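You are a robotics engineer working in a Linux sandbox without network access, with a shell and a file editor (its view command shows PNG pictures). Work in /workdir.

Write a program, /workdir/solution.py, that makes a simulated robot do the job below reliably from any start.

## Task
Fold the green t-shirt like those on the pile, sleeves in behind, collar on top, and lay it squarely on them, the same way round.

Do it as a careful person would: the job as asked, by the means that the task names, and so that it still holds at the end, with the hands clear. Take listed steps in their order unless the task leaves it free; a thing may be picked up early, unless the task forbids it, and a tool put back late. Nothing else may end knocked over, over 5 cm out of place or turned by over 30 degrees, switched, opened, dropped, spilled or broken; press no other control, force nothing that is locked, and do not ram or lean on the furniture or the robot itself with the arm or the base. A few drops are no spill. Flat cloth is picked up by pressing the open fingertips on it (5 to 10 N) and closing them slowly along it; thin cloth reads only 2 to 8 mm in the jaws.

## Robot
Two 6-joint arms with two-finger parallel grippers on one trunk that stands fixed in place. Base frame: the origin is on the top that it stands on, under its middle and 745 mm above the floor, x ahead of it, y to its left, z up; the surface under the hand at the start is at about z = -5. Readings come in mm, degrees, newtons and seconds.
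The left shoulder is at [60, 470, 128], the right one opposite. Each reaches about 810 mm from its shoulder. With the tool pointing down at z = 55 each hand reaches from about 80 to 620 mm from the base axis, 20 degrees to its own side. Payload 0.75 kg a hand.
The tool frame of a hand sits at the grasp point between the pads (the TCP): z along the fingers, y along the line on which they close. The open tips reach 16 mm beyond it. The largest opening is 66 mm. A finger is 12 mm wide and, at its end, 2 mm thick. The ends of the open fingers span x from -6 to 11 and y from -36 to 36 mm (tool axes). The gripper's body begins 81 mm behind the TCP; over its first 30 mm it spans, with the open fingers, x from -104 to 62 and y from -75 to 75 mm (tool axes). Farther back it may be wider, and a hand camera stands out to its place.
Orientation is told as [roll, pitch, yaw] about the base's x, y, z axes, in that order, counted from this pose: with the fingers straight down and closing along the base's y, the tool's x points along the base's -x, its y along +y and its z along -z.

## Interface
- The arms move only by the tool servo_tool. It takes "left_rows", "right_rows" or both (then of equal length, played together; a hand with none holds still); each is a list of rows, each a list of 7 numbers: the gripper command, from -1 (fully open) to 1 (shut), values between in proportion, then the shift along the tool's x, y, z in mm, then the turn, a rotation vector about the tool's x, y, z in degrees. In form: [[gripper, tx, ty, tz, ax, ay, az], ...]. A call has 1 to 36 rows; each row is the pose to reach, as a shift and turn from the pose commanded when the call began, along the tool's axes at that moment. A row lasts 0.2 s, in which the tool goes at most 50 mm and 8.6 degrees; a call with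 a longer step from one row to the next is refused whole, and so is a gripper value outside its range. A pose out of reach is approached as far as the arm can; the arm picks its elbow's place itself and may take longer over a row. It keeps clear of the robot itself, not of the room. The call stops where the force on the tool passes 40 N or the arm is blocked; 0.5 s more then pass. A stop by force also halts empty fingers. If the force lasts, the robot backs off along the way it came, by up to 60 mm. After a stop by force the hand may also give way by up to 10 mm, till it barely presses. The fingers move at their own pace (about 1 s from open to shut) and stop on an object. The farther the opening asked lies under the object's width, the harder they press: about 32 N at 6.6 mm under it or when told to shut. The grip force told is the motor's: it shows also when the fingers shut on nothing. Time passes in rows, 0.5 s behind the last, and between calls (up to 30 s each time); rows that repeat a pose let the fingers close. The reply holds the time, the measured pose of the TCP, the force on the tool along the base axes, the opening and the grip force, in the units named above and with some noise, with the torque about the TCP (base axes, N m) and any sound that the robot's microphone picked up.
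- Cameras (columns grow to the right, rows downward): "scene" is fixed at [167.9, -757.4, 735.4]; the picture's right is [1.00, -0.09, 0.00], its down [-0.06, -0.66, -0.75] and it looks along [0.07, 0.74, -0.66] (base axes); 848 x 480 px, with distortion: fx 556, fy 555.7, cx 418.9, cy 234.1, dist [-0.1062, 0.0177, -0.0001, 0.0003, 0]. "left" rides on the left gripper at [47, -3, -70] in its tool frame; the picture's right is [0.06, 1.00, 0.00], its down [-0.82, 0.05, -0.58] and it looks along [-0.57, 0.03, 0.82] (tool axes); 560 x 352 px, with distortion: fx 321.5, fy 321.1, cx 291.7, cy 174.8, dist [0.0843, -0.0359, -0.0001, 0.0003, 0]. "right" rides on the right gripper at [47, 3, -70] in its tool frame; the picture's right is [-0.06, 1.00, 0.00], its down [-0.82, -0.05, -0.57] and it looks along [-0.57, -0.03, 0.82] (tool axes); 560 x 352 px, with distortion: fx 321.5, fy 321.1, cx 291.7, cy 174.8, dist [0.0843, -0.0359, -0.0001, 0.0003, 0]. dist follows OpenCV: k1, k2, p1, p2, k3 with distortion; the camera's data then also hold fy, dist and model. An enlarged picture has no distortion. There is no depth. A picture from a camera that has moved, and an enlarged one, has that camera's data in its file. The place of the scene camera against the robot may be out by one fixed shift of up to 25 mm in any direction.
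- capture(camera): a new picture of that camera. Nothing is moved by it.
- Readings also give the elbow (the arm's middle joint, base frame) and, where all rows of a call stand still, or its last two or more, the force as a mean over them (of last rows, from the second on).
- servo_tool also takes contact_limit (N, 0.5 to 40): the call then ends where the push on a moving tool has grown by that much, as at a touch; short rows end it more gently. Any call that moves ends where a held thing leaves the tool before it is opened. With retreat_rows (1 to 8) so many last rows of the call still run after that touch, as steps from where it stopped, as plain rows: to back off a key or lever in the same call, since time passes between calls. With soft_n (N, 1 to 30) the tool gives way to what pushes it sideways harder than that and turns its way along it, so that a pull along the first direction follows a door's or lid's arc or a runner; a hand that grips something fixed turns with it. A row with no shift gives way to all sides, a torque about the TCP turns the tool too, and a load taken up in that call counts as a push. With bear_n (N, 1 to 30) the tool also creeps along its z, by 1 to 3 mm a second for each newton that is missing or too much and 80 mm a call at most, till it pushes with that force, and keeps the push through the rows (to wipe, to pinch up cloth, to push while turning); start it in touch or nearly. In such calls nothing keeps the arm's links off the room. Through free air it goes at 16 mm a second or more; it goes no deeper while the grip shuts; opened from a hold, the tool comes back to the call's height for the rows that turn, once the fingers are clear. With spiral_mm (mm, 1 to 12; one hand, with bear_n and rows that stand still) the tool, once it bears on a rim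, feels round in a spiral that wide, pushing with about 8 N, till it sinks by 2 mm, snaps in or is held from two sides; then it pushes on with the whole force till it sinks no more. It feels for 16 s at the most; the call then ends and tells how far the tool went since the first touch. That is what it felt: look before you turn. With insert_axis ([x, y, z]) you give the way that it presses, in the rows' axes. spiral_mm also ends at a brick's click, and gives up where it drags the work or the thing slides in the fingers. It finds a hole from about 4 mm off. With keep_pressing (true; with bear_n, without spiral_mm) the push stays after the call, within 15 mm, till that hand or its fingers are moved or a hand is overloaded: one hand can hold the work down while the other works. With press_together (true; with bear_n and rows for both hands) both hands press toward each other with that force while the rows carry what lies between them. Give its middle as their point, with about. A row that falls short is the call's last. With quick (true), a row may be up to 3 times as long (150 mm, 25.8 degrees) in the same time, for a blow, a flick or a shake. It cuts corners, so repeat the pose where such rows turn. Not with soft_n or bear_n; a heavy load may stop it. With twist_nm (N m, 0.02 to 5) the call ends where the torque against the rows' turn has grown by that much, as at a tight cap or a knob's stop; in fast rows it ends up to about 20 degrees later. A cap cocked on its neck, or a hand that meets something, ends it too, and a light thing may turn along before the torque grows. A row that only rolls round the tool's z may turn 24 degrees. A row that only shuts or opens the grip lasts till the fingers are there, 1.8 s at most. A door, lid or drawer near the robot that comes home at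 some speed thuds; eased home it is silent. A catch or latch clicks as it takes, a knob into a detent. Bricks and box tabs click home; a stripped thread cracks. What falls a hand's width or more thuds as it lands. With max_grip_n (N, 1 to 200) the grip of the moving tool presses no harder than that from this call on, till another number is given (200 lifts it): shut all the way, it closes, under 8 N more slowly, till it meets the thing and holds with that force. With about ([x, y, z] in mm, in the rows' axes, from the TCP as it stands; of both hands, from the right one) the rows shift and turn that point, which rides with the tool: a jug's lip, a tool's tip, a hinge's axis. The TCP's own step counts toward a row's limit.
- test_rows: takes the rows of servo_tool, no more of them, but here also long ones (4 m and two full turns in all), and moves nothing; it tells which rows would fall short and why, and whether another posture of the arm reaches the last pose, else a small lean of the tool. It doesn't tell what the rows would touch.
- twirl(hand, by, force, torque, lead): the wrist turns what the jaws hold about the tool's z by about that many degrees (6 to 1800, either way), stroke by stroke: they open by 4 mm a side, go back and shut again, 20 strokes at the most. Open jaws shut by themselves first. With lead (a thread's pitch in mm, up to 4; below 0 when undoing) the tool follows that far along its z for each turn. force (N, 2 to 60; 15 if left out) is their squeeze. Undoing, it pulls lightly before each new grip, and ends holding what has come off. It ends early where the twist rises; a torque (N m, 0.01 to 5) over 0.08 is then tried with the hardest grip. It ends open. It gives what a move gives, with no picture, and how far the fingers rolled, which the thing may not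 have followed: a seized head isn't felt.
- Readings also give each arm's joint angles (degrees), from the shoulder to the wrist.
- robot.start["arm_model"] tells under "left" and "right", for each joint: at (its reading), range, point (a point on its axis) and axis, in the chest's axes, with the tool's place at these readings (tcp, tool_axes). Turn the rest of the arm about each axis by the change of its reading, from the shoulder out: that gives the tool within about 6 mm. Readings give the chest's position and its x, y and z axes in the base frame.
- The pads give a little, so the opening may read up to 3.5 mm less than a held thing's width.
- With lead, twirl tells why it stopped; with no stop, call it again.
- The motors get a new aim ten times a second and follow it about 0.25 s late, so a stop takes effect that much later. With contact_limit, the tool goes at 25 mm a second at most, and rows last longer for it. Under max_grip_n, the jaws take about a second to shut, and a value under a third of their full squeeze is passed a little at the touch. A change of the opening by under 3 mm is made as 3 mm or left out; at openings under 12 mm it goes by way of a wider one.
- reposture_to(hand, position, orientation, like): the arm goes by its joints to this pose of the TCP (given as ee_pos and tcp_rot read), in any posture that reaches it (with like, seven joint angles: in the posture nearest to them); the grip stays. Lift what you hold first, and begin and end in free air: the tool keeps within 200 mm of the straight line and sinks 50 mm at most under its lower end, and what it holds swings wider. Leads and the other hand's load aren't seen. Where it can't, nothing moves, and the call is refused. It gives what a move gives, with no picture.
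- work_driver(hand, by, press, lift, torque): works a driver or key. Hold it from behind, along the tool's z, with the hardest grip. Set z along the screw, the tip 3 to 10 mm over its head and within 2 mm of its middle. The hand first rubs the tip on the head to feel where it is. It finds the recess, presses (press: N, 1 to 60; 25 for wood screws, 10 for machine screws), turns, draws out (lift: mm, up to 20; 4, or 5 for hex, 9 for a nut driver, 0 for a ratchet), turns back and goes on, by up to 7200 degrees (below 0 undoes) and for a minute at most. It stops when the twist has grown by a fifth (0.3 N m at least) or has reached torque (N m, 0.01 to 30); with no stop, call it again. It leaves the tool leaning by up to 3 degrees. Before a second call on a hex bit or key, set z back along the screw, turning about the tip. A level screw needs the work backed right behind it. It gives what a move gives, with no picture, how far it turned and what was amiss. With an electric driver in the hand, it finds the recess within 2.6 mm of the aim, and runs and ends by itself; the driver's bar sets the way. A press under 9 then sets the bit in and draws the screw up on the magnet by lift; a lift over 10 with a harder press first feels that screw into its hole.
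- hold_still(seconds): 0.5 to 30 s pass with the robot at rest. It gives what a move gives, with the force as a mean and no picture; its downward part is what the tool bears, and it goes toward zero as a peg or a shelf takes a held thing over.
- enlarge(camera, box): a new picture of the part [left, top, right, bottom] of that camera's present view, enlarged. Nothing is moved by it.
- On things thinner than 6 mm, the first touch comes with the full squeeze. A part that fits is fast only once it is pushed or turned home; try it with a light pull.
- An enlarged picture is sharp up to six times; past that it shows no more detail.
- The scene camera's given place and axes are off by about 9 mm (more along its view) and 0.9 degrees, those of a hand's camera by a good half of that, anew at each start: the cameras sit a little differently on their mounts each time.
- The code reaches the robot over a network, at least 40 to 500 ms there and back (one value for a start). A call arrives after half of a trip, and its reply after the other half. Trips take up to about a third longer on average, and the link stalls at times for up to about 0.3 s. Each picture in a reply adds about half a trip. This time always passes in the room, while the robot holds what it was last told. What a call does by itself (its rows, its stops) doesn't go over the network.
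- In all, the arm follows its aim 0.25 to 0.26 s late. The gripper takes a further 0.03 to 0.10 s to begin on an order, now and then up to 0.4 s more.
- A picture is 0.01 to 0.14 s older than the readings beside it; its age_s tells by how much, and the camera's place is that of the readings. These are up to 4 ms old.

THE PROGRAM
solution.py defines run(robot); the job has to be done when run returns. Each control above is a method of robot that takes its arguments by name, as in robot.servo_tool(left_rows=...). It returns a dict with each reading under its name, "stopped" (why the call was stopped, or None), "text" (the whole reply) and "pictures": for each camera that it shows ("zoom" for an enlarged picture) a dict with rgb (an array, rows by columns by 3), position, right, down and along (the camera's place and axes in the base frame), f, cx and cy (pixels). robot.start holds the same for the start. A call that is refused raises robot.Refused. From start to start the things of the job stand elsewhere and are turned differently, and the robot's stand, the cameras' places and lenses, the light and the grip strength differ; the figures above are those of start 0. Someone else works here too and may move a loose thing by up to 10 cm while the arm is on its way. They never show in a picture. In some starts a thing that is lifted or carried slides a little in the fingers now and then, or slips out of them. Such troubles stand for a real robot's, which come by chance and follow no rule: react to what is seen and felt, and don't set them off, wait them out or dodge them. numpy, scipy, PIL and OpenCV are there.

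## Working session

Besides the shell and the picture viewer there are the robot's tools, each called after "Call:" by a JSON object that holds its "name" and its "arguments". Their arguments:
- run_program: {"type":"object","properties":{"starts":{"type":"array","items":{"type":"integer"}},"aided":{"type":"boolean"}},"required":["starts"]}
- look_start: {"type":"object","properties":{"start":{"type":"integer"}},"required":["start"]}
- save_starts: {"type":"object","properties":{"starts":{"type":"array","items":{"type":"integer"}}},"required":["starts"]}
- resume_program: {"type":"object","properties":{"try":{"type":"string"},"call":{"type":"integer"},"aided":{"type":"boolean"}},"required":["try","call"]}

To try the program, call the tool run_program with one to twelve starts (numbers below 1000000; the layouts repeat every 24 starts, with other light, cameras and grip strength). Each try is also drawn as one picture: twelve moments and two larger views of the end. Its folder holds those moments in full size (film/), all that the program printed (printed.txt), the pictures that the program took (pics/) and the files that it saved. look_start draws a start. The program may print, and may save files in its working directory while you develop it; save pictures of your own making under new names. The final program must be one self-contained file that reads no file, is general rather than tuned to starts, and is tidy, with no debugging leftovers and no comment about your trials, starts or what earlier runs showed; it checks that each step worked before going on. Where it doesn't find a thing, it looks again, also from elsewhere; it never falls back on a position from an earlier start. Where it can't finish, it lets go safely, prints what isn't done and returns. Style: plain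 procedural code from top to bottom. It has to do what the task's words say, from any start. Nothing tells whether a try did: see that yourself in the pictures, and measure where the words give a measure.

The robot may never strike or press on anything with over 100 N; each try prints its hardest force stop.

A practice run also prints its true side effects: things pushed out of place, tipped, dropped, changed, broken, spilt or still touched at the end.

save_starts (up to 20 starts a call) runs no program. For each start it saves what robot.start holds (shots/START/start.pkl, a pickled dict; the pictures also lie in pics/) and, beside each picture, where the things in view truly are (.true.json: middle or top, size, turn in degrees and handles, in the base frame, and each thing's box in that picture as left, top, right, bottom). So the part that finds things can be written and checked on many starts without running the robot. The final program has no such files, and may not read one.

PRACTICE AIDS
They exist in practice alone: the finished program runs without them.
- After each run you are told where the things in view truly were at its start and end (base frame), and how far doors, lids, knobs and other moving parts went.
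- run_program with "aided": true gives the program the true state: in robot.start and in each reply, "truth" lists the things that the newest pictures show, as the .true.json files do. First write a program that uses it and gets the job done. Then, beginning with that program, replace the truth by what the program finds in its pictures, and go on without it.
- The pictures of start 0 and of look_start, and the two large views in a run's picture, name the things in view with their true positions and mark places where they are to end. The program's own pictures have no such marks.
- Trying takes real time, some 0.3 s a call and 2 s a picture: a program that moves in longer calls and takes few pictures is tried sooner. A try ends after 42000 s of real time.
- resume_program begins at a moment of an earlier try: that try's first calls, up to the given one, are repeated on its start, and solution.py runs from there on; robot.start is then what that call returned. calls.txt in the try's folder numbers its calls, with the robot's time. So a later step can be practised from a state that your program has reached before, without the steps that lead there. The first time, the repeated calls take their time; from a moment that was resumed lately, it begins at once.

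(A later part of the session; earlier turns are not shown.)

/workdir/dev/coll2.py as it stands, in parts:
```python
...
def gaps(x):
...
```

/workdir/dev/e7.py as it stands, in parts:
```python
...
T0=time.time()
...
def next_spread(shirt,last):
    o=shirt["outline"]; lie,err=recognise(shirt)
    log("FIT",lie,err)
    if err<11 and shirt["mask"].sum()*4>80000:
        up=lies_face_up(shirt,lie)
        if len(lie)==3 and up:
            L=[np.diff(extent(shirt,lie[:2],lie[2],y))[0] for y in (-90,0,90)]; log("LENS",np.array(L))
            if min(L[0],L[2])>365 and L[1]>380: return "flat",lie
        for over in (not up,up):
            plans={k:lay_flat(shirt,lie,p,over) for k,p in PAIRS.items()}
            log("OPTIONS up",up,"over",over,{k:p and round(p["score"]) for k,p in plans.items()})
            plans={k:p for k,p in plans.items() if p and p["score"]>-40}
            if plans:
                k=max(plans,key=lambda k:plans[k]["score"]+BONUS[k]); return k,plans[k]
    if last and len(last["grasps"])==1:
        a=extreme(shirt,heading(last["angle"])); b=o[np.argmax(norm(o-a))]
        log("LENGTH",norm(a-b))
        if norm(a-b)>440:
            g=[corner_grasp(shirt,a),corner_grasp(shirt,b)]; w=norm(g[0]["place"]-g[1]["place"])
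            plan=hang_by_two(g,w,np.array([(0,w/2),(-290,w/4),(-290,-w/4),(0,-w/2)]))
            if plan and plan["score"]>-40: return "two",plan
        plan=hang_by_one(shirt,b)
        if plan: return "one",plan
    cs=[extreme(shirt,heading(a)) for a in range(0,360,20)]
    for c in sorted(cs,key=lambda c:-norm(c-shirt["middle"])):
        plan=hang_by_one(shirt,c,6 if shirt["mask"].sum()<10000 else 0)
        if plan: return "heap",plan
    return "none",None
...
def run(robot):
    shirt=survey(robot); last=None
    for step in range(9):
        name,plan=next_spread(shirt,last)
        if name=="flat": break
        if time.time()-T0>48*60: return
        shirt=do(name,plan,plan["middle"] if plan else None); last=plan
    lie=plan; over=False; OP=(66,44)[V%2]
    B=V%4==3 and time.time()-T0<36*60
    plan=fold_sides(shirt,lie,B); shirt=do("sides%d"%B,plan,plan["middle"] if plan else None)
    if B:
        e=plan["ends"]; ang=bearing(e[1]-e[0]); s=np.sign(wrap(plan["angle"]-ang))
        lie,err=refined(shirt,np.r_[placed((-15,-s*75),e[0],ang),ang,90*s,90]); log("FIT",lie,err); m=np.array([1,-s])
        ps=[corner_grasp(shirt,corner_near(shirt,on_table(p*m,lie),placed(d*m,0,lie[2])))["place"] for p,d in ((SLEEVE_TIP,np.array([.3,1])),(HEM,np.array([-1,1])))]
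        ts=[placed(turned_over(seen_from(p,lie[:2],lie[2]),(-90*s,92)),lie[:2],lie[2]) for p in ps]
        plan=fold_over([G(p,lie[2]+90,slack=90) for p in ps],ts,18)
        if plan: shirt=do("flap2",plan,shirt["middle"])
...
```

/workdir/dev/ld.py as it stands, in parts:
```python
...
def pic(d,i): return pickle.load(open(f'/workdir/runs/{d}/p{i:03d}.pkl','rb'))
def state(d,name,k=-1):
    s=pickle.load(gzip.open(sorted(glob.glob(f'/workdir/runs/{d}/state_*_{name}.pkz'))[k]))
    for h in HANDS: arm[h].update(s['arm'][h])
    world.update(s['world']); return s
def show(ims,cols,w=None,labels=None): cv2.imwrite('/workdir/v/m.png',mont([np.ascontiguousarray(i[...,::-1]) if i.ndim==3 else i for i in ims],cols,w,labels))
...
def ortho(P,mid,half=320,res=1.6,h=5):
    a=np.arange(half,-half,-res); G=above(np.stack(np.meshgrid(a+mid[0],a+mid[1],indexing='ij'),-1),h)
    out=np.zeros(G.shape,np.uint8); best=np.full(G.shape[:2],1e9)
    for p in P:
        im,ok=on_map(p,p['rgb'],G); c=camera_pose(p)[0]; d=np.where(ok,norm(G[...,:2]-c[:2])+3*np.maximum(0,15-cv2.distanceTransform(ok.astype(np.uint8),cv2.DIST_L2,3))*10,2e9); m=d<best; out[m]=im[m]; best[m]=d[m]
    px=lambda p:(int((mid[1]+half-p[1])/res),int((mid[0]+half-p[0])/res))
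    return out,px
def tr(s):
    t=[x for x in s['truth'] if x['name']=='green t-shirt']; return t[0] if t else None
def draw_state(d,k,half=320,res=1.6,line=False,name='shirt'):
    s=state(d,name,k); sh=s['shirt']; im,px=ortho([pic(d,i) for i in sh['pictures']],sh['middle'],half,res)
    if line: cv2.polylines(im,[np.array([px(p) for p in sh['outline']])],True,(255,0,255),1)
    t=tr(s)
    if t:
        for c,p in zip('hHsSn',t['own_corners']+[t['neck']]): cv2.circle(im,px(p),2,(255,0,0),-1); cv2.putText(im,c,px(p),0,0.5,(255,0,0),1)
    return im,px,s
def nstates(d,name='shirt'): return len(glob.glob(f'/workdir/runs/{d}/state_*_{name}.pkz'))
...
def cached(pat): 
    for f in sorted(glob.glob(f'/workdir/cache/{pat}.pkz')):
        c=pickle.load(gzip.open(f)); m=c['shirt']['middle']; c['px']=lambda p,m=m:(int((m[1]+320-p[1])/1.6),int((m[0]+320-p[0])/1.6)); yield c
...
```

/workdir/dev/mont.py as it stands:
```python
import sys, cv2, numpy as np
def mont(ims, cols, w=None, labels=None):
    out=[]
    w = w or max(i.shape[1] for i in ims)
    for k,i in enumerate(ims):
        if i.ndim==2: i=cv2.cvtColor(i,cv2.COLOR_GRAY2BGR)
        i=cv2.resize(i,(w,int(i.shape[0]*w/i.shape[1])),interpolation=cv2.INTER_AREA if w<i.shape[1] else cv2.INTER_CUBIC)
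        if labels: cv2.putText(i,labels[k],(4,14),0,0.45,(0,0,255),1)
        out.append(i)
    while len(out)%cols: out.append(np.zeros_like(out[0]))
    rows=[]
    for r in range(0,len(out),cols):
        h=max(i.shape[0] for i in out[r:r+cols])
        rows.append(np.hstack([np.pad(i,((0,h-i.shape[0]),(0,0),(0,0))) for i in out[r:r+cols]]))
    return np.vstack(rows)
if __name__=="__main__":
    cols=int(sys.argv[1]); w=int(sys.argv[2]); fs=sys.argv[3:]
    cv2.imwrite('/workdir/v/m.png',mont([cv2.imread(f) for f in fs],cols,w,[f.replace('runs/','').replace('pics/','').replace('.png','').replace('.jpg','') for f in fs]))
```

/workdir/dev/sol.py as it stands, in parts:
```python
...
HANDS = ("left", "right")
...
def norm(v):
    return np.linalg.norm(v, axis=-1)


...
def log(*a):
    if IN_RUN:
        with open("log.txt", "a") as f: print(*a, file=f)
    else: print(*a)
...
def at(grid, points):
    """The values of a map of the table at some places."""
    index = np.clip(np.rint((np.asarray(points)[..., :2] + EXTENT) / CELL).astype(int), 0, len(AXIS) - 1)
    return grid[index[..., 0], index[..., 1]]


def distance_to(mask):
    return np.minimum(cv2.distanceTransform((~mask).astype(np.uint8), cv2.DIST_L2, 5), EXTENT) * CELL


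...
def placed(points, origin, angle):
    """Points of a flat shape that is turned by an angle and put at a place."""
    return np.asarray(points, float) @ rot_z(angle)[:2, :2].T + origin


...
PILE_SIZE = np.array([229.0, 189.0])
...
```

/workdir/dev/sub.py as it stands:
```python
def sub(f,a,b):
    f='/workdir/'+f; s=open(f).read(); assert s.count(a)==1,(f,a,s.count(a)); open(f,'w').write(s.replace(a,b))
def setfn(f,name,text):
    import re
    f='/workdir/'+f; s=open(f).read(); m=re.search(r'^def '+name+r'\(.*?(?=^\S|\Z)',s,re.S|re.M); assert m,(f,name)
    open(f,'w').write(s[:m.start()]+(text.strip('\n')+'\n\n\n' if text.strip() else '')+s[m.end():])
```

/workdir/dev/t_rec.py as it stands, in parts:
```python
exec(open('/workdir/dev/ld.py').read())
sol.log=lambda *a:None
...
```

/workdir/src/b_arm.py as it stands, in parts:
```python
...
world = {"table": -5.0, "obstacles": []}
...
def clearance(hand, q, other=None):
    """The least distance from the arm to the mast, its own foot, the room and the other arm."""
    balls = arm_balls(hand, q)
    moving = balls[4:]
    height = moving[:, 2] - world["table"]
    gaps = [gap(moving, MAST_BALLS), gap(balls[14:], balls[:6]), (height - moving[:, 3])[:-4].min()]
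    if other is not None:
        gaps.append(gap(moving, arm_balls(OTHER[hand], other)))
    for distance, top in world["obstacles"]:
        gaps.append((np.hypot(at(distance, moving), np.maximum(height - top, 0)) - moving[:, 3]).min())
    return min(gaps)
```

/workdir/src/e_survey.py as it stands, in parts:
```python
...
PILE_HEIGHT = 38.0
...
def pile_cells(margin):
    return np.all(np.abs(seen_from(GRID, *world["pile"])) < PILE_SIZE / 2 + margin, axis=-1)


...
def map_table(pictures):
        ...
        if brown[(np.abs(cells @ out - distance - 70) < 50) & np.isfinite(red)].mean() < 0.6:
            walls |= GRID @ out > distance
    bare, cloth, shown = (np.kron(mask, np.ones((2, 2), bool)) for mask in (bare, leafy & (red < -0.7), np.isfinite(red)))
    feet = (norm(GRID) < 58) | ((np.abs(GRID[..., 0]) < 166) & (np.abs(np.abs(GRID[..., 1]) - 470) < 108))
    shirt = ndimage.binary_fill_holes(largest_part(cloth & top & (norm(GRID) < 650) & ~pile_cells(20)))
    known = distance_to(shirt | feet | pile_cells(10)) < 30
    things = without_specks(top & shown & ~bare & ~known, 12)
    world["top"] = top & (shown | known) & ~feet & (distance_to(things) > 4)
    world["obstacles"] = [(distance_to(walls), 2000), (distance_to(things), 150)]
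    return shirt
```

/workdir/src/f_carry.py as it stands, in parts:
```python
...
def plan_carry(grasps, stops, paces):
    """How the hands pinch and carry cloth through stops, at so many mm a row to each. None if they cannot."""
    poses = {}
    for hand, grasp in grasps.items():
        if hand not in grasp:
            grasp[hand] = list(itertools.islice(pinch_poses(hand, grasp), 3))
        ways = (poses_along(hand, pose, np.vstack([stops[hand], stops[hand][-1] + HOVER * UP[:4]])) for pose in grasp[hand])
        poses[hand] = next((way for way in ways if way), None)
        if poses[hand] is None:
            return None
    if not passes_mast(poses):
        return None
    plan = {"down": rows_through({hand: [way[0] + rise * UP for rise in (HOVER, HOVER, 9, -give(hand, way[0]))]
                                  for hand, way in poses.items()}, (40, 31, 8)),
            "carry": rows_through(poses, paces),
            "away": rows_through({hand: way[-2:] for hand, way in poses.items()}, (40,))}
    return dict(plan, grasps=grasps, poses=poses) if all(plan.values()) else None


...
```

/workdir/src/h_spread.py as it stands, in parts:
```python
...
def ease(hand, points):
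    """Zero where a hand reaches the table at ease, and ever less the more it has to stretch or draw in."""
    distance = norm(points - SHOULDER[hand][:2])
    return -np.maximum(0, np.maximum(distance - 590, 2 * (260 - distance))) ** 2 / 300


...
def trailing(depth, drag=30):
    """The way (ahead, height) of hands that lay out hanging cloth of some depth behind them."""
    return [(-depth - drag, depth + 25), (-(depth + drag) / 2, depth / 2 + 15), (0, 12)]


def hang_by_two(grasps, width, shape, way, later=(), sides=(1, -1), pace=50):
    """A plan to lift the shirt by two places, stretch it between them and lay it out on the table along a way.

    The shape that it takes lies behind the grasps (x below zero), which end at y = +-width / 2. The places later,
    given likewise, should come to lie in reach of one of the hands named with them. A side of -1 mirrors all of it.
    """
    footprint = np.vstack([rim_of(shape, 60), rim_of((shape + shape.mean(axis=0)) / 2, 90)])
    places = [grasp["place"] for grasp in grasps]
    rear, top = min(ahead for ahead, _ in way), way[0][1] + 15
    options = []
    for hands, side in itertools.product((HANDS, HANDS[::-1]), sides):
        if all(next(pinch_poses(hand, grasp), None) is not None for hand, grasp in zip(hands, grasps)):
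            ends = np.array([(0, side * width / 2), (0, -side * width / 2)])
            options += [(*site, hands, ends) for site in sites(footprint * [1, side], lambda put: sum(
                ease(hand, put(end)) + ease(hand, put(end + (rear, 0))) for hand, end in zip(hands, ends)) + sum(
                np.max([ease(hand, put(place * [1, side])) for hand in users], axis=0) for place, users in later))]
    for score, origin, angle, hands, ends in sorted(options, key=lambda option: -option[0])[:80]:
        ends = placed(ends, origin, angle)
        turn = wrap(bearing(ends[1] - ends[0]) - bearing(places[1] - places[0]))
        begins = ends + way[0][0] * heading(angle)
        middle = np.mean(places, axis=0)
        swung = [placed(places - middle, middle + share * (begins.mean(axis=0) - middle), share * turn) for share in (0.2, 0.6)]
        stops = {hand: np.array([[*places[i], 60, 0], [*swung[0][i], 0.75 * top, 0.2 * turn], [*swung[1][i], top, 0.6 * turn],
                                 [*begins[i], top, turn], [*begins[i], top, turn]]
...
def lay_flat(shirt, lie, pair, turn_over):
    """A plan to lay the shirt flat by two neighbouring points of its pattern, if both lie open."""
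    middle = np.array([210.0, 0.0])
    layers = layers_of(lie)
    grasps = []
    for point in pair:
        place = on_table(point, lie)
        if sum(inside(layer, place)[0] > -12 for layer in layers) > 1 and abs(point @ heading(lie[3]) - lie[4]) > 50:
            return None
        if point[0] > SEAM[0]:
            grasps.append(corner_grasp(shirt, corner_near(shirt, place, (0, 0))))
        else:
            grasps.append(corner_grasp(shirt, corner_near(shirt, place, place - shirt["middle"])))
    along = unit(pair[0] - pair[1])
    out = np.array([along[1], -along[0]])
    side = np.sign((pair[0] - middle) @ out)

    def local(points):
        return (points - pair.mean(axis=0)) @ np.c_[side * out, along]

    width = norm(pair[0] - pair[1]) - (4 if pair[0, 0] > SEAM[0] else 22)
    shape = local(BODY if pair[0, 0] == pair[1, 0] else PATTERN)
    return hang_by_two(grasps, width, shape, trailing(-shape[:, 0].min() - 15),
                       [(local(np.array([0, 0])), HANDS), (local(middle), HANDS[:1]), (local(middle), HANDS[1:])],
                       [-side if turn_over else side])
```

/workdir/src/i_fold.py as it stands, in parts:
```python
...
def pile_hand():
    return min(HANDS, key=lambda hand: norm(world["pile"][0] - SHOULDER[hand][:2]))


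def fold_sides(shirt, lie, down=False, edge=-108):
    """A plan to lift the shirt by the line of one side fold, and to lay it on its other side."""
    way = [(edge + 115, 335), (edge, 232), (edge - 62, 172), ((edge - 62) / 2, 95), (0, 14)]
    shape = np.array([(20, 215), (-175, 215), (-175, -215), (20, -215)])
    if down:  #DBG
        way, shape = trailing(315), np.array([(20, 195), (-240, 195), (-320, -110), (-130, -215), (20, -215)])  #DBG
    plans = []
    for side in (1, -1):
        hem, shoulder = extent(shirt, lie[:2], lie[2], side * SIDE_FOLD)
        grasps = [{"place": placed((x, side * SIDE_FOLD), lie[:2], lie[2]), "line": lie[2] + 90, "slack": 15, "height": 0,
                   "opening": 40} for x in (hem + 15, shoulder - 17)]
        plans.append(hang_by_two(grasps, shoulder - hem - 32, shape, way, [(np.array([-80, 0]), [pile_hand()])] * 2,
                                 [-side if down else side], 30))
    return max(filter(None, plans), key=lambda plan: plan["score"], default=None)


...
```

```bash
cd /workdir && python3 - <<'E'
exec(open('dev/sub.py').read())
sub('src/h_spread.py',''' for hand, end in zip(hands, ends)) + sum(
                np.max([ease(hand, put(place * [1, side])) for hand in users], axis=0) for place, users in later))]''',''' for hand, end in zip(hands, ends)) + np.max(
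                [sum(ease(hand, put(place * [1, side])) for hand, place in choice.items()) for choice in later], axis=0) * 2)]''')
sub('src/h_spread.py','later=(), sides','later=({},), sides')
sub('src/h_spread.py','''The places later,
    given likewise, should come to lie in reach of one of the hands named with them. A side''','''Later lists
    choices of places, given likewise, for the hands' next pinch; one should come to lie in reach. A side''')
sub('src/h_spread.py','''    return hang_by_two(grasps, width, shape, trailing(-shape[:, 0].min() - 15),
                       [(local(np.array([0, 0])), HANDS), (local(middle), HANDS[:1]), (local(middle), HANDS[1:])],
                       [-side if turn_over else side])''','''    later = [dict(zip(hands, local(np.array([(0, y), (375, y)])))) for hands in (HANDS, HANDS[::-1]) for y in (-85, 85)]
    return hang_by_two(grasps, width, shape, trailing(-shape[:, 0].min() - 15), later, [-side if turn_over else side])''')
sub('src/i_fold.py','[(np.array([-80, 0]), [pile_hand()])] * 2','[{pile_hand(): np.array([-80, 20])}]')
sub('src/i_fold.py','"slack": 15','"slack": 45')
sub('dev/e7.py','L[1]>380:','L[1]>380 and fold_sides(shirt,lie):')
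sub('dev/e7.py','B=V%4==3 and time.time()-T0<36*60','B=V%4==3 and time.time()-T0<36*60 and bool(fold_sides(shirt,lie,True))')
E
dev/build.sh dev/e7.py; cat > dev/t_next.py <<'E'
# plan the next step for cached states; draws the plans
exec(open('/workdir/dev/ld.py').read())
src=open(sys.argv[1]).read(); exec(src,sol.__dict__)
for n in sys.argv[2].split(','):
    d,k=n.split(':'); d=d.replace('.','_start'); c=next(cached(f'{d}_{int(k):02d}')); state(d,'shirt',int(k)); t=time.time()
    name,plan=sol.next_spread(c['shirt'],None)
    print(n,name,'%.1fs'%(time.time()-t),*([f"{h[0]} {w[0][:2]} -> {w[-2]}" for h,w in plan['poses'].items()]+[plan['angle']] if isinstance(plan,dict) else []))
E
python3 dev/t_next.py dev/e7.py 013.2:2,013.1:2,013.0:3,013.5:3,013.16:5,013.19:4,013.13:2,013.4:2,013.1:4,013.2:3,013.16:3 | grep -v FIT; python3 dev/mock.py 013_start0 550,80,150 V=0 2>&1 | grep -v '^  #' | cut -c1-220
```

```text
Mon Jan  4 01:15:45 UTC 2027
face {(False, 0): np.float64(1.475825309753418), (True, 0): np.float64(1.475825309753418), (False, 1): np.int64(-13), (True, 1): np.int64(0)}
OPTIONS up False over True {'hems': None, 'shoulders': 79, 'sideA': None, 'sideB': 62}
013.2:2 shoulders 1.9s l [436.7 273.4] -> [161.4 221.1  12.  -36.1  41.7 -27.6] r [207.3 218.2] -> [118.6 -21.1  12.  209.9   3.9  29.7] 170.0
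face {(False, 0): np.int64(0), (True, 0): np.int64(-13), (False, 1): np.float64(2.2571659088134766), (True, 1): np.float64(1.2571659088134766)}
OPTIONS up False over True {'hems': None, 'shoulders': 60, 'sideA': None, 'sideB': None}
013.1:2 shoulders 5.2s r [225.4 210.3] -> [480.   -3.   12.  220.2   6.7   7.4] l [455.  265.3] -> [480.  243.   12.  -24.9   7.   -7.2] 0.0
face {(False, 0): np.int64(-13), (True, 0): np.int64(0), (False, 1): np.float64(-11.909647464752197), (True, 1): np.float64(-7.909647464752197)}
OPTIONS up True over False {'hems': None, 'shoulders': None, 'sideA': 21, 'sideB': None}
013.0:3 sideA 1.7s r [351.6 -81.2] -> [ 95.3 -40.1  12.   51.3  14.1  14.2] l [162.8 160.3] -> [144.7 240.1  12.  -39.3  43.4 -24.8] 170.0
face {(False, 0): np.int64(-6), (True, 0): np.int64(-7), (False, 1): np.float64(-3.467527389526367), (True, 1): np.float64(-1.4675273895263672)}
OPTIONS up True over False {'hems': None, 'shoulders': None, 'sideA': 32, 'sideB': None}
013.5:3 sideA 1.7s r [ 339.4 -100. ] -> [ 95.3 -20.1  12.  206.6   2.3  29.9] l [165.  174.8] -> [144.7 260.1  12.  -39.5  26.5 -14.1] 170.0
face {(False, 0): np.float64(-8.880438804626465), (True, 0): np.float64(-11.880438804626465), (False, 1): np.int64(0), (True, 1): np.int64(-13)}
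OPTIONS up False over True {'hems': None, 'shoulders': 48, 'sideA': None, 'sideB': None}
013.16:5 shoulders 7.1s r [111.6 113.5] -> [501.4  18.9  12.  168.3  29.7   4.1] l [338.7  38.9] -> [458.6 261.1  12.  213.2   0.   -0. ] 10.0
face {(False, 0): np.int64(0), (True, 0): np.int64(-13), (False, 1): np.float64(2.7066946029663086), (True, 1): np.float64(2.7066946029663086)}
OPTIONS up False over True {'hems': None, 'shoulders': None, 'sideA': 76, 'sideB': None}
013.19:4 sideA 4.1s r [ 485.2 -249.8] -> [ 560.  -122.3   12.    73.9   39.8   -3.6] l [ 204.5 -129.7] -> [560.  162.3  12.  -33.2   5.8 -39.6] 0.0
face {(False, 0): np.int64(0), (True, 0): np.int64(-13), (False, 1): np.float64(2.705569267272949), (True, 1): np.float64(2.705569267272949)}
OPTIONS up False over True {'hems': None, 'shoulders': None, 'sideA': 57, 'sideB': None}
013.13:2 sideA 4.1s r [ 473.7 -225.1] -> [580.  -62.3  12.   66.7  40.   -1.3] l [ 186.7 -100. ] -> [580.  222.3  12.  -34.1  30.8 -25.6] 0.0
face {(False, 0): np.int64(-11), (True, 0): np.int64(-2), (False, 1): np.float64(-10.114549160003662), (True, 1): np.float64(-10.114549160003662)}
OPTIONS up True over False {'hems': 48, 'shoulders': None, 'sideA': None, 'sideB': 14}
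013.4:2 hems 2.3s l [240.5 394.5] -> [ 80.  229.   12.  -41.3  35.1 -19.2] r [128.2 130.8] -> [ 80.  -69.   12.  221.9  34.   36.7] 180.0
OPTIONS up False over True {'hems': 48, 'shoulders': 60, 'sideA': 7, 'sideB': None}
013.1:4 shoulders 4.4s r [166.7 126.8] -> [480.   -3.   12.  217.9   6.7   7.4] l [273.5 334.4] -> [480.  243.   12.  -23.4   5.   -8.7] 0.0
face {(False, 0): np.int64(-9), (True, 0): np.int64(-4), (False, 1): np.float64(-7.9887213706970215), (True, 1): np.float64(-1.9887213706970215)}
OPTIONS up True over False {'hems': 79, 'shoulders': 80, 'sideA': 62, 'sideB': None}
013.2:3 shoulders 2.5s l [517.   99.8] -> [521.4 141.1  12.    5.    2.6 -19.8] r [ 462.2 -117.2] -> [ 478.6 -101.1   12.   125.6    8.4   18.2] 350.0
LENS [378.  390.1 380.6]
013.16:3 flat 1.8s
FIT [550.5  79.7 150. ] 0.7580268200157017
LENS [383.7 399.4 384.5]
STEP sides0 True
PLAN r [494.1   8.4   7.8 450.   30.   -0. ] -> [ 368.1 -132.6   14.   420.    39.7    5.2] l [188.8 184.8   3.5 240.    0.   -0. ] -> [191.9 172.6  14.  210.   39.7  -5. ]
RESULT True
STRIP [351.4  71.3] 120 408 185 [array([-90.,  92.]), array([-91.,  92.]), array([-92.,  92.]), array([-92.,  90.]), array([-92.,  90.])] [34.2 -0.8]
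STEP pile True
PLAN r [364.6  48.7   1.9 120.4   8.6   5.1] -> [  80.1 -154.1   54.   -17.9  -17.8   24.2]
RESULT True
STEP again True
PLAN r [  73.3 -151.9   38.5  -17.9    0.     0. ] -> [  69.  -150.5   54.   -17.9   69.5    8. ]
RESULT True
real 5.347254276275635 sim 97.69999999999997
```

```bash
cd /workdir && python3 - <<'E'
exec(open('dev/sub.py').read())
sub('src/f_carry.py','''        poses[hand] = next((way for way in ways if way), None)''','''        poses[hand] = min(filter(None, ways), key=lambda way: max(norm(way[-2][4:]), 25), default=None)''')
sub('src/b_arm.py','''    for distance, top in world["obstacles"]:
        gaps.append((np.hypot(at(distance, moving), np.maximum(height - top, 0)) - moving[:, 3]).min())''','''    for distance, top in world["obstacles"]:
        room = np.hypot(at(distance, moving), np.maximum(height - top, 0)) - moving[:, 3]
        gaps.append((room if top > 60 else room[:-4]).min())''')
sub('src/e_survey.py','(distance_to(things), 150)]\n    return','(distance_to(things), 150), (distance_to(pile_cells(0)), PILE_HEIGHT + 10)]\n    return')
sub('dev/e7.py','(0,-w/2)]))','(0,-w/2)]),trailing(280),[dict(zip(h,np.array([(-200,100),(-200,-100)]))) for h in (HANDS,HANDS[::-1])])')
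E
dev/build.sh dev/e7.py; python3 - <<'E' 2>&1 | cut -c1-200
exec(open('/workdir/dev/ld.py').read())
exec(open('dev/e7.py').read(),sol.__dict__)
for st in (19,13,16,0):
    state(f'013_start{st}','shirt',0); n,p=sol.next_spread(next(cached(f'013_start{st}_00'))['shirt'],None); print(n,p['ends'])
    n,p=sol.next_spread(next(cached(f'013_start{st}_01'))['shirt'],p); print(n,np.ravel(p['ends']),p['angle'])
E
python3 dev/mock.py 013_start0 550,80,150 V=0 2>&1 | grep -v '^  #' | cut -c1-220 | tail -5; python3 dev/t_map.py 013 | head -2
```

```text
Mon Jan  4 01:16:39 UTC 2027
FIT [-208.9   67.5  -11.7  215.9 -164. ] 66.67211533694548
heap [array([560., 240.])]
FIT [141.8 198.8  11.1  89.9   0.3] 21.733013086773944
LENGTH 451.5085824211983
two [ 480.   212.1  480.  -212.1] 0.0
FIT [ 386.2 -113.8  125.6  270.2    1. ] 54.83165207656505
heap [array([580., 200.])]
FIT [461.7 302.9 203.4 269.7  -0.6] 28.004931436368196
LENGTH 487.64741360946437
two [ 480.   229.1  480.  -229.1] 0.0
FIT [275.9  48.  129.5 273.4   9.6] 55.679521672896996
heap [array([460., 400.])]
FIT [450.6 315.9 234.3  75.9  36.3] 21.328548594778063
LENGTH 466.22312254970797
two [409.3 369.3  30.7 150.7] 120.0
FIT [119.6 311.6 297.2  90.9  -1.9] 61.98476717160242
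heap [array([560., 260.])]
FIT [267.9  -7.   32.5 270.   -0.2] 37.95744122309967
LENGTH 402.5916044827562
one [560. 260.] 20.0
RESULT True
STEP again True
PLAN r [  73.3 -151.9   38.5  162.1   -0.    -0. ] -> [  69.  -150.5   54.   162.1   -0.    -0. ]
RESULT True
real 5.140934944152832 sim 92.59999999999998
013_start0 80.0 668.0 depth 748.0 -3.0 before 3.5 peak 108.4 shirt 30992
013_start1 100.0 652.0 depth 752.0 -12.0 before 3.6 peak 87.0 shirt 32176
```

Call:
{"name": "run_program", "arguments": {"starts": [6,19,16,9,5,13,0,21,2,4,1,7], "aided": true}}

```text
start 6: the program ran to its end; ended at 473 s after 238 calls; force stops 0; side effects: none; picture: runs/016_start6/film.png
truly, at the start (base frame, mm): green t-shirt middle [81.0, 222.0, 21.0], its own corners (two of the hem, then the upper outer ends) [[26.0, 214.0, 3.0], [87.0, 227.0, 1.0], [96.0, 154.0, 1.0], [70.0, 345.0, 1.0]], the middle of its top edge [135.0, 243.0, 1.0], 22% lying open; washing basket middle [403.0, -370.0, 65.0], turned -96.0 degrees; porch cactus middle [646.0, 622.0, 80.0], turned -100.0 degrees
truly, at the end (base frame, mm): green t-shirt middle [323.0, 126.0, 6.0], its own corners (two of the hem, then the upper outer ends) [[129.0, 252.0, 1.0], [120.0, -29.0, 1.0], [443.0, -85.0, 1.0], [336.0, 253.0, 25.0]], the middle of its top edge [477.0, 137.0, 14.0], 83% lying open

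start 19: the program ran to its end; ended at 612 s after 262 calls; force stops 0; side effects: none; picture: runs/016_start19/film.png
truly, at the start (base frame, mm): green t-shirt middle [126.0, 107.0, 12.0], its own corners (two of the hem, then the upper outer ends) [[74.0, 86.0, -7.0], [130.0, 113.0, -8.0], [155.0, 43.0, -9.0], [88.0, 224.0, -8.0]], the middle of its top edge [173.0, 140.0, -8.0], 22% lying open; porch cactus middle [650.0, 497.0, 71.0], turned -101.0 degrees; folded green t-shirt middle [61.0, -235.0, 21.0], turned -70.0 degrees; folded green t-shirt middle [61.0, -246.0, 0.0], turned -73.0 degrees
truly, at the end (base frame, mm): green t-shirt middle [83.0, -218.0, 51.0], its own corners (two of the hem, then the upper outer ends) [[81.0, -170.0, 34.0], [157.0, -257.0, 33.0], [192.0, -242.0, -3.0], [119.0, -109.0, 16.0]], the middle of its top edge [168.0, -211.0, 36.0], 23% lying open; folded green t-shirt middle [61.0, -235.0, 21.0], turned -70.0 degrees; folded green t-shirt middle [61.0, -246.0, 0.0], turned -73.0 degrees

start 16: the program ran to its end; ended at 460 s after 246 calls; force stops 0; side effects: none; picture: runs/016_start16/film.png
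truly, at the start (base frame, mm): green t-shirt middle [49.0, 179.0, 21.0], its own corners (two of the hem, then the upper outer ends) [[-1.0, 155.0, 2.0], [53.0, 185.0, 1.0], [82.0, 117.0, 0.0], [3.0, 293.0, 1.0]], the middle of its top edge [94.0, 215.0, 1.0], 22% lying open; washing basket middle [481.0, -293.0, 64.0], turned -77.0 degrees; porch cactus middle [388.0, 725.0, 80.0], turned -81.0 degrees
truly, at the end (base frame, mm): green t-shirt middle [273.0, 210.0, 6.0], its own corners (two of the hem, then the upper outer ends) [[14.0, 203.0, 20.0], [272.0, 71.0, 11.0], [469.0, 367.0, 15.0], [238.0, 8.0, 5.0]], the middle of its top edge [430.0, 186.0, 1.0], 59% lying open; folded green t-shirt middle [37.0, -198.0, 31.0], turned -68.0 degrees; folded green t-shirt middle [39.0, -200.0, 9.0], turned -71.0 degrees

start 9: the program ran to its end; ended at 468 s after 233 calls; force stops 0; side effects: none; picture: runs/016_start9/film.png
truly, at the start (base frame, mm): green t-shirt middle [99.0, 229.0, 19.0], its own corners (two of the hem, then the upper outer ends) [[44.0, 222.0, 1.0], [104.0, 234.0, -1.0], [112.0, 161.0, -1.0], [90.0, 352.0, -1.0]], the middle of its top edge [153.0, 250.0, -1.0], 22% lying open; washing basket middle [524.0, -251.0, 63.0], turned -80.0 degrees; folded green t-shirt middle [165.0, -208.0, 29.0], turned -88.0 degrees; folded green t-shirt middle [165.0, -220.0, 8.0], turned -91.0 degrees
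truly, at the end (base frame, mm): green t-shirt middle [291.0, 206.0, 5.0], its own corners (two of the hem, then the upper outer ends) [[397.0, 177.0, 11.0], [380.0, 453.0, -1.0], [509.0, 175.0, 4.0], [70.0, 74.0, 18.0]], the middle of its top edge [283.0, 42.0, 0.0], 61% lying open; folded green t-shirt middle [165.0, -208.0, 29.0], turned -88.0 degrees; folded green t-shirt middle [165.0, -220.0, 8.0], turned -91.0 degrees

start 5: the program ran to its end; ended at 421 s after 218 calls; force stops 0; side effects: none; picture: runs/016_start5/film.png
truly, at the start (base frame, mm): green t-shirt middle [125.0, 191.0, 16.0], its own corners (two of the hem, then the upper outer ends) [[73.0, 170.0, -3.0], [129.0, 196.0, -4.0], [154.0, 127.0, -5.0], [86.0, 308.0, -4.0]], the middle of its top edge [172.0, 224.0, -4.0], 22% lying open; washing basket middle [583.0, -278.0, 59.0], turned -78.0 degrees; folded green t-shirt middle [170.0, -216.0, 25.0], turned -99.0 degrees; folded green t-shirt middle [166.0, -224.0, 4.0], turned -102.0 degrees; porch cactus middle [494.0, 739.0, 75.0], turned -82.0 degrees
truly, at the end (base frame, mm): green t-shirt middle [163.0, -210.0, 52.0], its own corners (two of the hem, then the upper outer ends) [[282.0, -174.0, 37.0], [249.0, -215.0, 49.0], [200.0, -161.0, 54.0], [201.0, -268.0, 52.0]], the middle of its top edge [261.0, -253.0, 43.0], 23% lying open; folded green t-shirt middle [170.0, -216.0, 25.0], turned -99.0 degrees; folded green t-shirt middle [166.0, -224.0, 4.0], turned -102.0 degrees

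start 13: the program ran to its end; ended at 493 s after 237 calls; force stops 0; side effects: none; picture: runs/016_start13/film.png
truly, at the start (base frame, mm): green t-shirt middle [173.0, 47.0, 13.0], its own corners (two of the hem, then the upper outer ends) [[121.0, 27.0, -5.0], [177.0, 52.0, -7.0], [201.0, -17.0, -7.0], [137.0, 165.0, -7.0]], the middle of its top edge [221.0, 79.0, -7.0], 22% lying open; washing basket middle [397.0, -477.0, 57.0], turned -98.0 degrees; folded green t-shirt middle [126.0, -259.0, 23.0], turned -108.0 degrees; folded green t-shirt middle [121.0, -272.0, 2.0], turned -111.0 degrees
truly, at the end (base frame, mm): green t-shirt middle [124.0, -256.0, 52.0], its own corners (two of the hem, then the upper outer ends) [[192.0, -195.0, 39.0], [169.0, -278.0, 39.0], [186.0, -240.0, 39.0], [229.0, -267.0, 34.0]], the middle of its top edge [218.0, -308.0, 50.0], 24% lying open; folded green t-shirt middle [126.0, -259.0, 23.0], turned -108.0 degrees; folded green t-shirt middle [121.0, -272.0, 2.0], turned -111.0 degrees

start 0: the program ran to its end; ended at 442 s after 214 calls; force stops 0; side effects: none; picture: runs/016_start0/film.png
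truly, at the start (base frame, mm): green t-shirt middle [154.0, 87.0, 16.0], its own corners (two of the hem, then the upper outer ends) [[99.0, 80.0, -2.0], [159.0, 91.0, -4.0], [166.0, 18.0, -4.0], [148.0, 210.0, -4.0]], the middle of its top edge [208.0, 106.0, -3.0], 22% lying open; washing basket middle [514.0, -386.0, 60.0], turned -88.0 degrees; porch cactus middle [605.0, 631.0, 75.0], turned -92.0 degrees; folded green t-shirt middle [165.0, -178.0, 26.0], turned -108.0 degrees; folded green t-shirt middle [160.0, -185.0, 5.0], turned -111.0 degrees
truly, at the end (base frame, mm): green t-shirt middle [162.0, -167.0, 53.0], its own corners (two of the hem, then the upper outer ends) [[234.0, -139.0, 46.0], [219.0, -244.0, 41.0], [251.0, -282.0, 29.0], [208.0, -195.0, 46.0]], the middle of its top edge [284.0, -126.0, 42.0], 26% lying open; folded green t-shirt middle [165.0, -178.0, 26.0], turned -108.0 degrees; folded green t-shirt middle [160.0, -185.0, 5.0], turned -111.0 degrees

start 21: the program ran to its end; ended at 518 s after 239 calls; force stops 0; side effects: none; picture: runs/016_start21/film.png
truly, at the start (base frame, mm): green t-shirt middle [88.0, 206.0, 13.0], its own corners (two of the hem, then the upper outer ends) [[34.0, 192.0, -5.0], [93.0, 211.0, -7.0], [109.0, 139.0, -7.0], [65.0, 327.0, -7.0]], the middle of its top edge [139.0, 232.0, -7.0], 22% lying open; washing basket middle [478.0, -303.0, 57.0], turned -86.0 degrees; folded green t-shirt middle [166.0, -163.0, 23.0], turned -83.0 degrees; folded green t-shirt middle [168.0, -167.0, 2.0], turned -85.0 degrees
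truly, at the end (base frame, mm): green t-shirt middle [185.0, -155.0, 49.0], its own corners (two of the hem, then the upper outer ends) [[270.0, -85.0, 32.0], [276.0, -220.0, 39.0], [299.0, -164.0, 34.0], [270.0, -40.0, 6.0]], the middle of its top edge [267.0, -142.0, 54.0], 26% lying open; folded green t-shirt middle [166.0, -163.0, 23.0], turned -83.0 degrees; folded green t-shirt middle [168.0, -167.0, 2.0], turned -85.0 degrees

start 2: the program ran to its end; ended at 422 s after 208 calls; force stops 0; side effects: none; picture: runs/016_start2/film.png
truly, at the start (base frame, mm): green t-shirt middle [164.0, 107.0, 13.0], its own corners (two of the hem, then the upper outer ends) [[112.0, 87.0, -6.0], [169.0, 112.0, -7.0], [193.0, 43.0, -8.0], [129.0, 225.0, -7.0]], the middle of its top edge [213.0, 139.0, -7.0], 22% lying open; washing basket middle [459.0, -429.0, 56.0], turned -92.0 degrees; folded green t-shirt middle [94.0, -242.0, 22.0], turned -96.0 degrees
truly, at the end (base frame, mm): green t-shirt middle [119.0, -247.0, 53.0], its own corners (two of the hem, then the upper outer ends) [[161.0, -231.0, 34.0], [143.0, -247.0, 34.0], [208.0, -305.0, 24.0], [203.0, -225.0, 34.0]], the middle of its top edge [203.0, -228.0, 49.0], 25% lying open; folded green t-shirt middle [94.0, -242.0, 22.0], turned -96.0 degrees; folded green t-shirt middle [92.0, -251.0, 1.0], turned -98.0 degrees

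start 4: the program ran to its end; ended at 506 s after 244 calls; force stops 0; side effects: none; picture: runs/016_start4/film.png
truly, at the start (base frame, mm): green t-shirt middle [157.0, 136.0, 13.0], its own corners (two of the hem, then the upper outer ends) [[108.0, 111.0, -6.0], [161.0, 142.0, -7.0], [192.0, 75.0, -8.0], [109.0, 249.0, -8.0]], the middle of its top edge [202.0, 173.0, -7.0], 22% lying open; washing basket middle [474.0, -320.0, 56.0], turned -93.0 degrees; folded green t-shirt middle [198.0, -208.0, 22.0], turned -90.0 degrees; folded green t-shirt middle [200.0, -212.0, 1.0], turned -93.0 degrees
truly, at the end (base frame, mm): green t-shirt middle [217.0, -196.0, 51.0], its own corners (two of the hem, then the upper outer ends) [[299.0, -114.0, 28.0], [257.0, -238.0, 34.0], [286.0, -264.0, 37.0], [270.0, -193.0, 33.0]], the middle of its top edge [306.0, -179.0, 50.0], 26% lying open; folded green t-shirt middle [198.0, -208.0, 22.0], turned -90.0 degrees; folded green t-shirt middle [200.0, -212.0, 1.0], turned -93.0 degrees; washing basket middle [474.0, -320.0, 56.0], turned -93.0 degrees

start 1: the program ran to its end; ended at 454 s after 223 calls; force stops 0; side effects: none; picture: runs/016_start1/film.png
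truly, at the start (base frame, mm): green t-shirt middle [149.0, 182.0, 13.0], its own corners (two of the hem, then the upper outer ends) [[98.0, 162.0, -6.0], [154.0, 187.0, -7.0], [178.0, 118.0, -8.0], [112.0, 299.0, -8.0]], the middle of its top edge [197.0, 214.0, -7.0], 22% lying open; washing basket middle [450.0, -338.0, 56.0], turned -97.0 degrees; folded green t-shirt middle [143.0, -234.0, 22.0], turned -124.0 degrees; folded green t-shirt middle [137.0, -235.0, 1.0], turned -127.0 degrees
truly, at the end (base frame, mm): green t-shirt middle [133.0, -241.0, 48.0], its own corners (two of the hem, then the upper outer ends) [[206.0, -317.0, 35.0], [162.0, -304.0, 50.0], [202.0, -219.0, 36.0], [224.0, -297.0, 34.0]], the middle of its top edge [210.0, -316.0, 39.0], 27% lying open; folded green t-shirt middle [143.0, -234.0, 22.0], turned -124.0 degrees; folded green t-shirt middle [137.0, -235.0, 1.0], turned -127.0 degrees

start 7: the program ran to its end; ended at 586 s after 258 calls; force stops 0; side effects: none; picture: runs/016_start7/film.png
truly, at the start (base frame, mm): green t-shirt middle [142.0, 130.0, 12.0], its own corners (two of the hem, then the upper outer ends) [[93.0, 104.0, -6.0], [146.0, 136.0, -8.0], [179.0, 71.0, -8.0], [90.0, 242.0, -8.0]], the middle of its top edge [185.0, 169.0, -8.0], 22% lying open; washing basket middle [540.0, -311.0, 56.0], turned -85.0 degrees; folded green t-shirt middle [166.0, -179.0, 22.0], turned -85.0 degrees; folded green t-shirt middle [168.0, -185.0, 1.0], turned -87.0 degrees
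truly, at the end (base frame, mm): green t-shirt middle [200.0, -175.0, 52.0], its own corners (two of the hem, then the upper outer ends) [[214.0, -66.0, 19.0], [218.0, -181.0, 37.0], [188.0, -263.0, 39.0], [266.0, -98.0, 46.0]], the middle of its top edge [304.0, -192.0, 34.0], 25% lying open; folded green t-shirt middle [192.0, -189.0, 22.0], turned -79.0 degrees; folded green t-shirt middle [149.0, -187.0, 1.0], turned -81.0 degrees
solution.py:1241: RuntimeWarning: Mean of empty slice.
  log("STRIP",c,round(ang),round(a),round(b),[np.round(extent(shirt,c,ang+90,-x)) for x in (-170,-80,0,80,150)],seen_from(shirt["print"].mean(axis=0),c,ang))
  ret = um.true_divide(
```

```bash
cd /workdir && cat > dev/sum.sh <<'E'
#!/bin/bash
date; for d in runs/$1_start*; do echo "== ${d#*start}: $(grep -E '^(STEP|RESULT|FIT|OPTIONS|[A-Za-z._]*(Error|Trouble|Refused))' $d/log.txt | sed -E 's/^FIT.*\] ([0-9]+\.[0-9]).*/[\1]/; s/STEP //; s/RESULT True//; s/RESULT False/FAIL/; s/OPTIONS up (.).* over (.)[a-z]* \{.*/u\1o\2/; s/ True//' | tr '\n' ' ' | tr -s ' ')"; done
E
chmod +x dev/sum.sh; dev/sum.sh 016
```

```text
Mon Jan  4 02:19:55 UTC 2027
== 0: [59.1] heap [11.8] two [4.8] uFoT shoulders [7.4] uToF shoulders [10.2] sides0 pile again 
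== 1: [54.7] heap FAIL [60.0] one [29.4] one [24.3] two [5.3] uFoT shoulders [10.8] sides0 pile again 
== 13: [60.1] heap FAIL [55.3] one [33.0] one [25.0] two [3.3] uToF shoulders [7.0] uToF shoulders [7.5] sides0 pile again 
== 16: [55.7] heap FAIL [46.0] one [31.5] one [16.2] two [11.7] heap [27.4] two [4.7] uFoT uFoF sideB FAIL [4.4] uFoT uFoF sideB FAIL [4.3] uFoT sideA FAIL KeyError: slice(None, 2, None) 
== 19: [64.5] heap [27.3] two [4.1] uFoT shoulders [11.6] heap [16.4] two [7.1] heap [21.9] two [6.4] uToF shoulders [8.7] sides0 pile 
== 2: [57.2] heap FAIL [60.2] one [30.4] one [14.2] two [6.5] uFoT shoulders [8.1] sides0 pile again 
== 21: [52.7] heap [22.0] two [12.6] heap [6.7] two [4.3] uToF hems [5.4] uFoT shoulders [8.6] sides0 pile again 
== 4: [59.1] heap [26.7] two [8.9] uFoT hems [8.9] uToF shoulders [9.4] uToF shoulders FAIL [9.4] uToF shoulders [10.0] sides0 pile again 
== 5: [54.4] heap [32.5] one [32.0] two [6.1] uToF shoulders [6.9] sides0 pile again 
== 6: [58.3] heap FAIL [62.3] one [20.6] one [34.2] one [22.5] two [6.3] uToF uToT heap [41.1] two [6.8] uFoT shoulders [11.7] 
== 7: [58.9] heap FAIL [69.0] one [25.1] one [20.6] two [7.4] uToF hems [5.9] sides1 [6.3] flap2 halfTrue pile again 
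== 9: [58.7] heap FAIL [53.1] one [24.6] one [31.2] two [10.2] uFoT hems [6.8] uFoT shoulders [16.9] heap [22.7] two [4.3] uFoT 
```

```bash
cd /workdir && cat > dev/last.py <<'E'
# last.py RUN starts n cols w half : the last n states of each start
exec(open('/workdir/dev/ld.py').read())
run,starts,n,cols,w,half=sys.argv[1:7]; ims=[];lab=[]
for s in starts.split(','):
    d=f'{run}_start{s}'; N=nstates(d)
    steps=['-']+[l.split()[1] for l in open(f'runs/{d}/log.txt') if l.startswith('STEP')]
    for k in range(N-int(n),N):
        st=state(d,'shirt',k); onp=norm(st['shirt']['middle']-world['pile'][0])<60
        h=int(half)*(0.75 if onp else 1); im,px=ortho([pic(d,i) for i in st['shirt']['pictures']],st['shirt']['middle'],h,2*h/int(w),50 if onp else 8)
        if onp: cv2.polylines(im,[np.array([px(p) for p in placed(np.array([(1,1),(1,-1),(-1,-1),(-1,1)])*PILE_SIZE/2,*world['pile'])])],True,(255,255,0),1)
        t=tr(st) if st['truth'] else None
        for c,p in zip('hHsSn',t['own_corners']+[t['neck']] if t else []): cv2.circle(im,px(p),2,(255,0,0),-1); cv2.putText(im,c,px(p),0,0.4,(255,0,0),1)
        ims.append(im); lab.append(f'{s}:{k} {steps[k] if k<len(steps) else ""} {t["top_z"]-world["table"] if t else 0:.0f}')
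show(ims,int(cols),int(w),lab)
E
python3 dev/last.py 016 0,5,13,2 4 4 400 260
```

```text
(no output)
```

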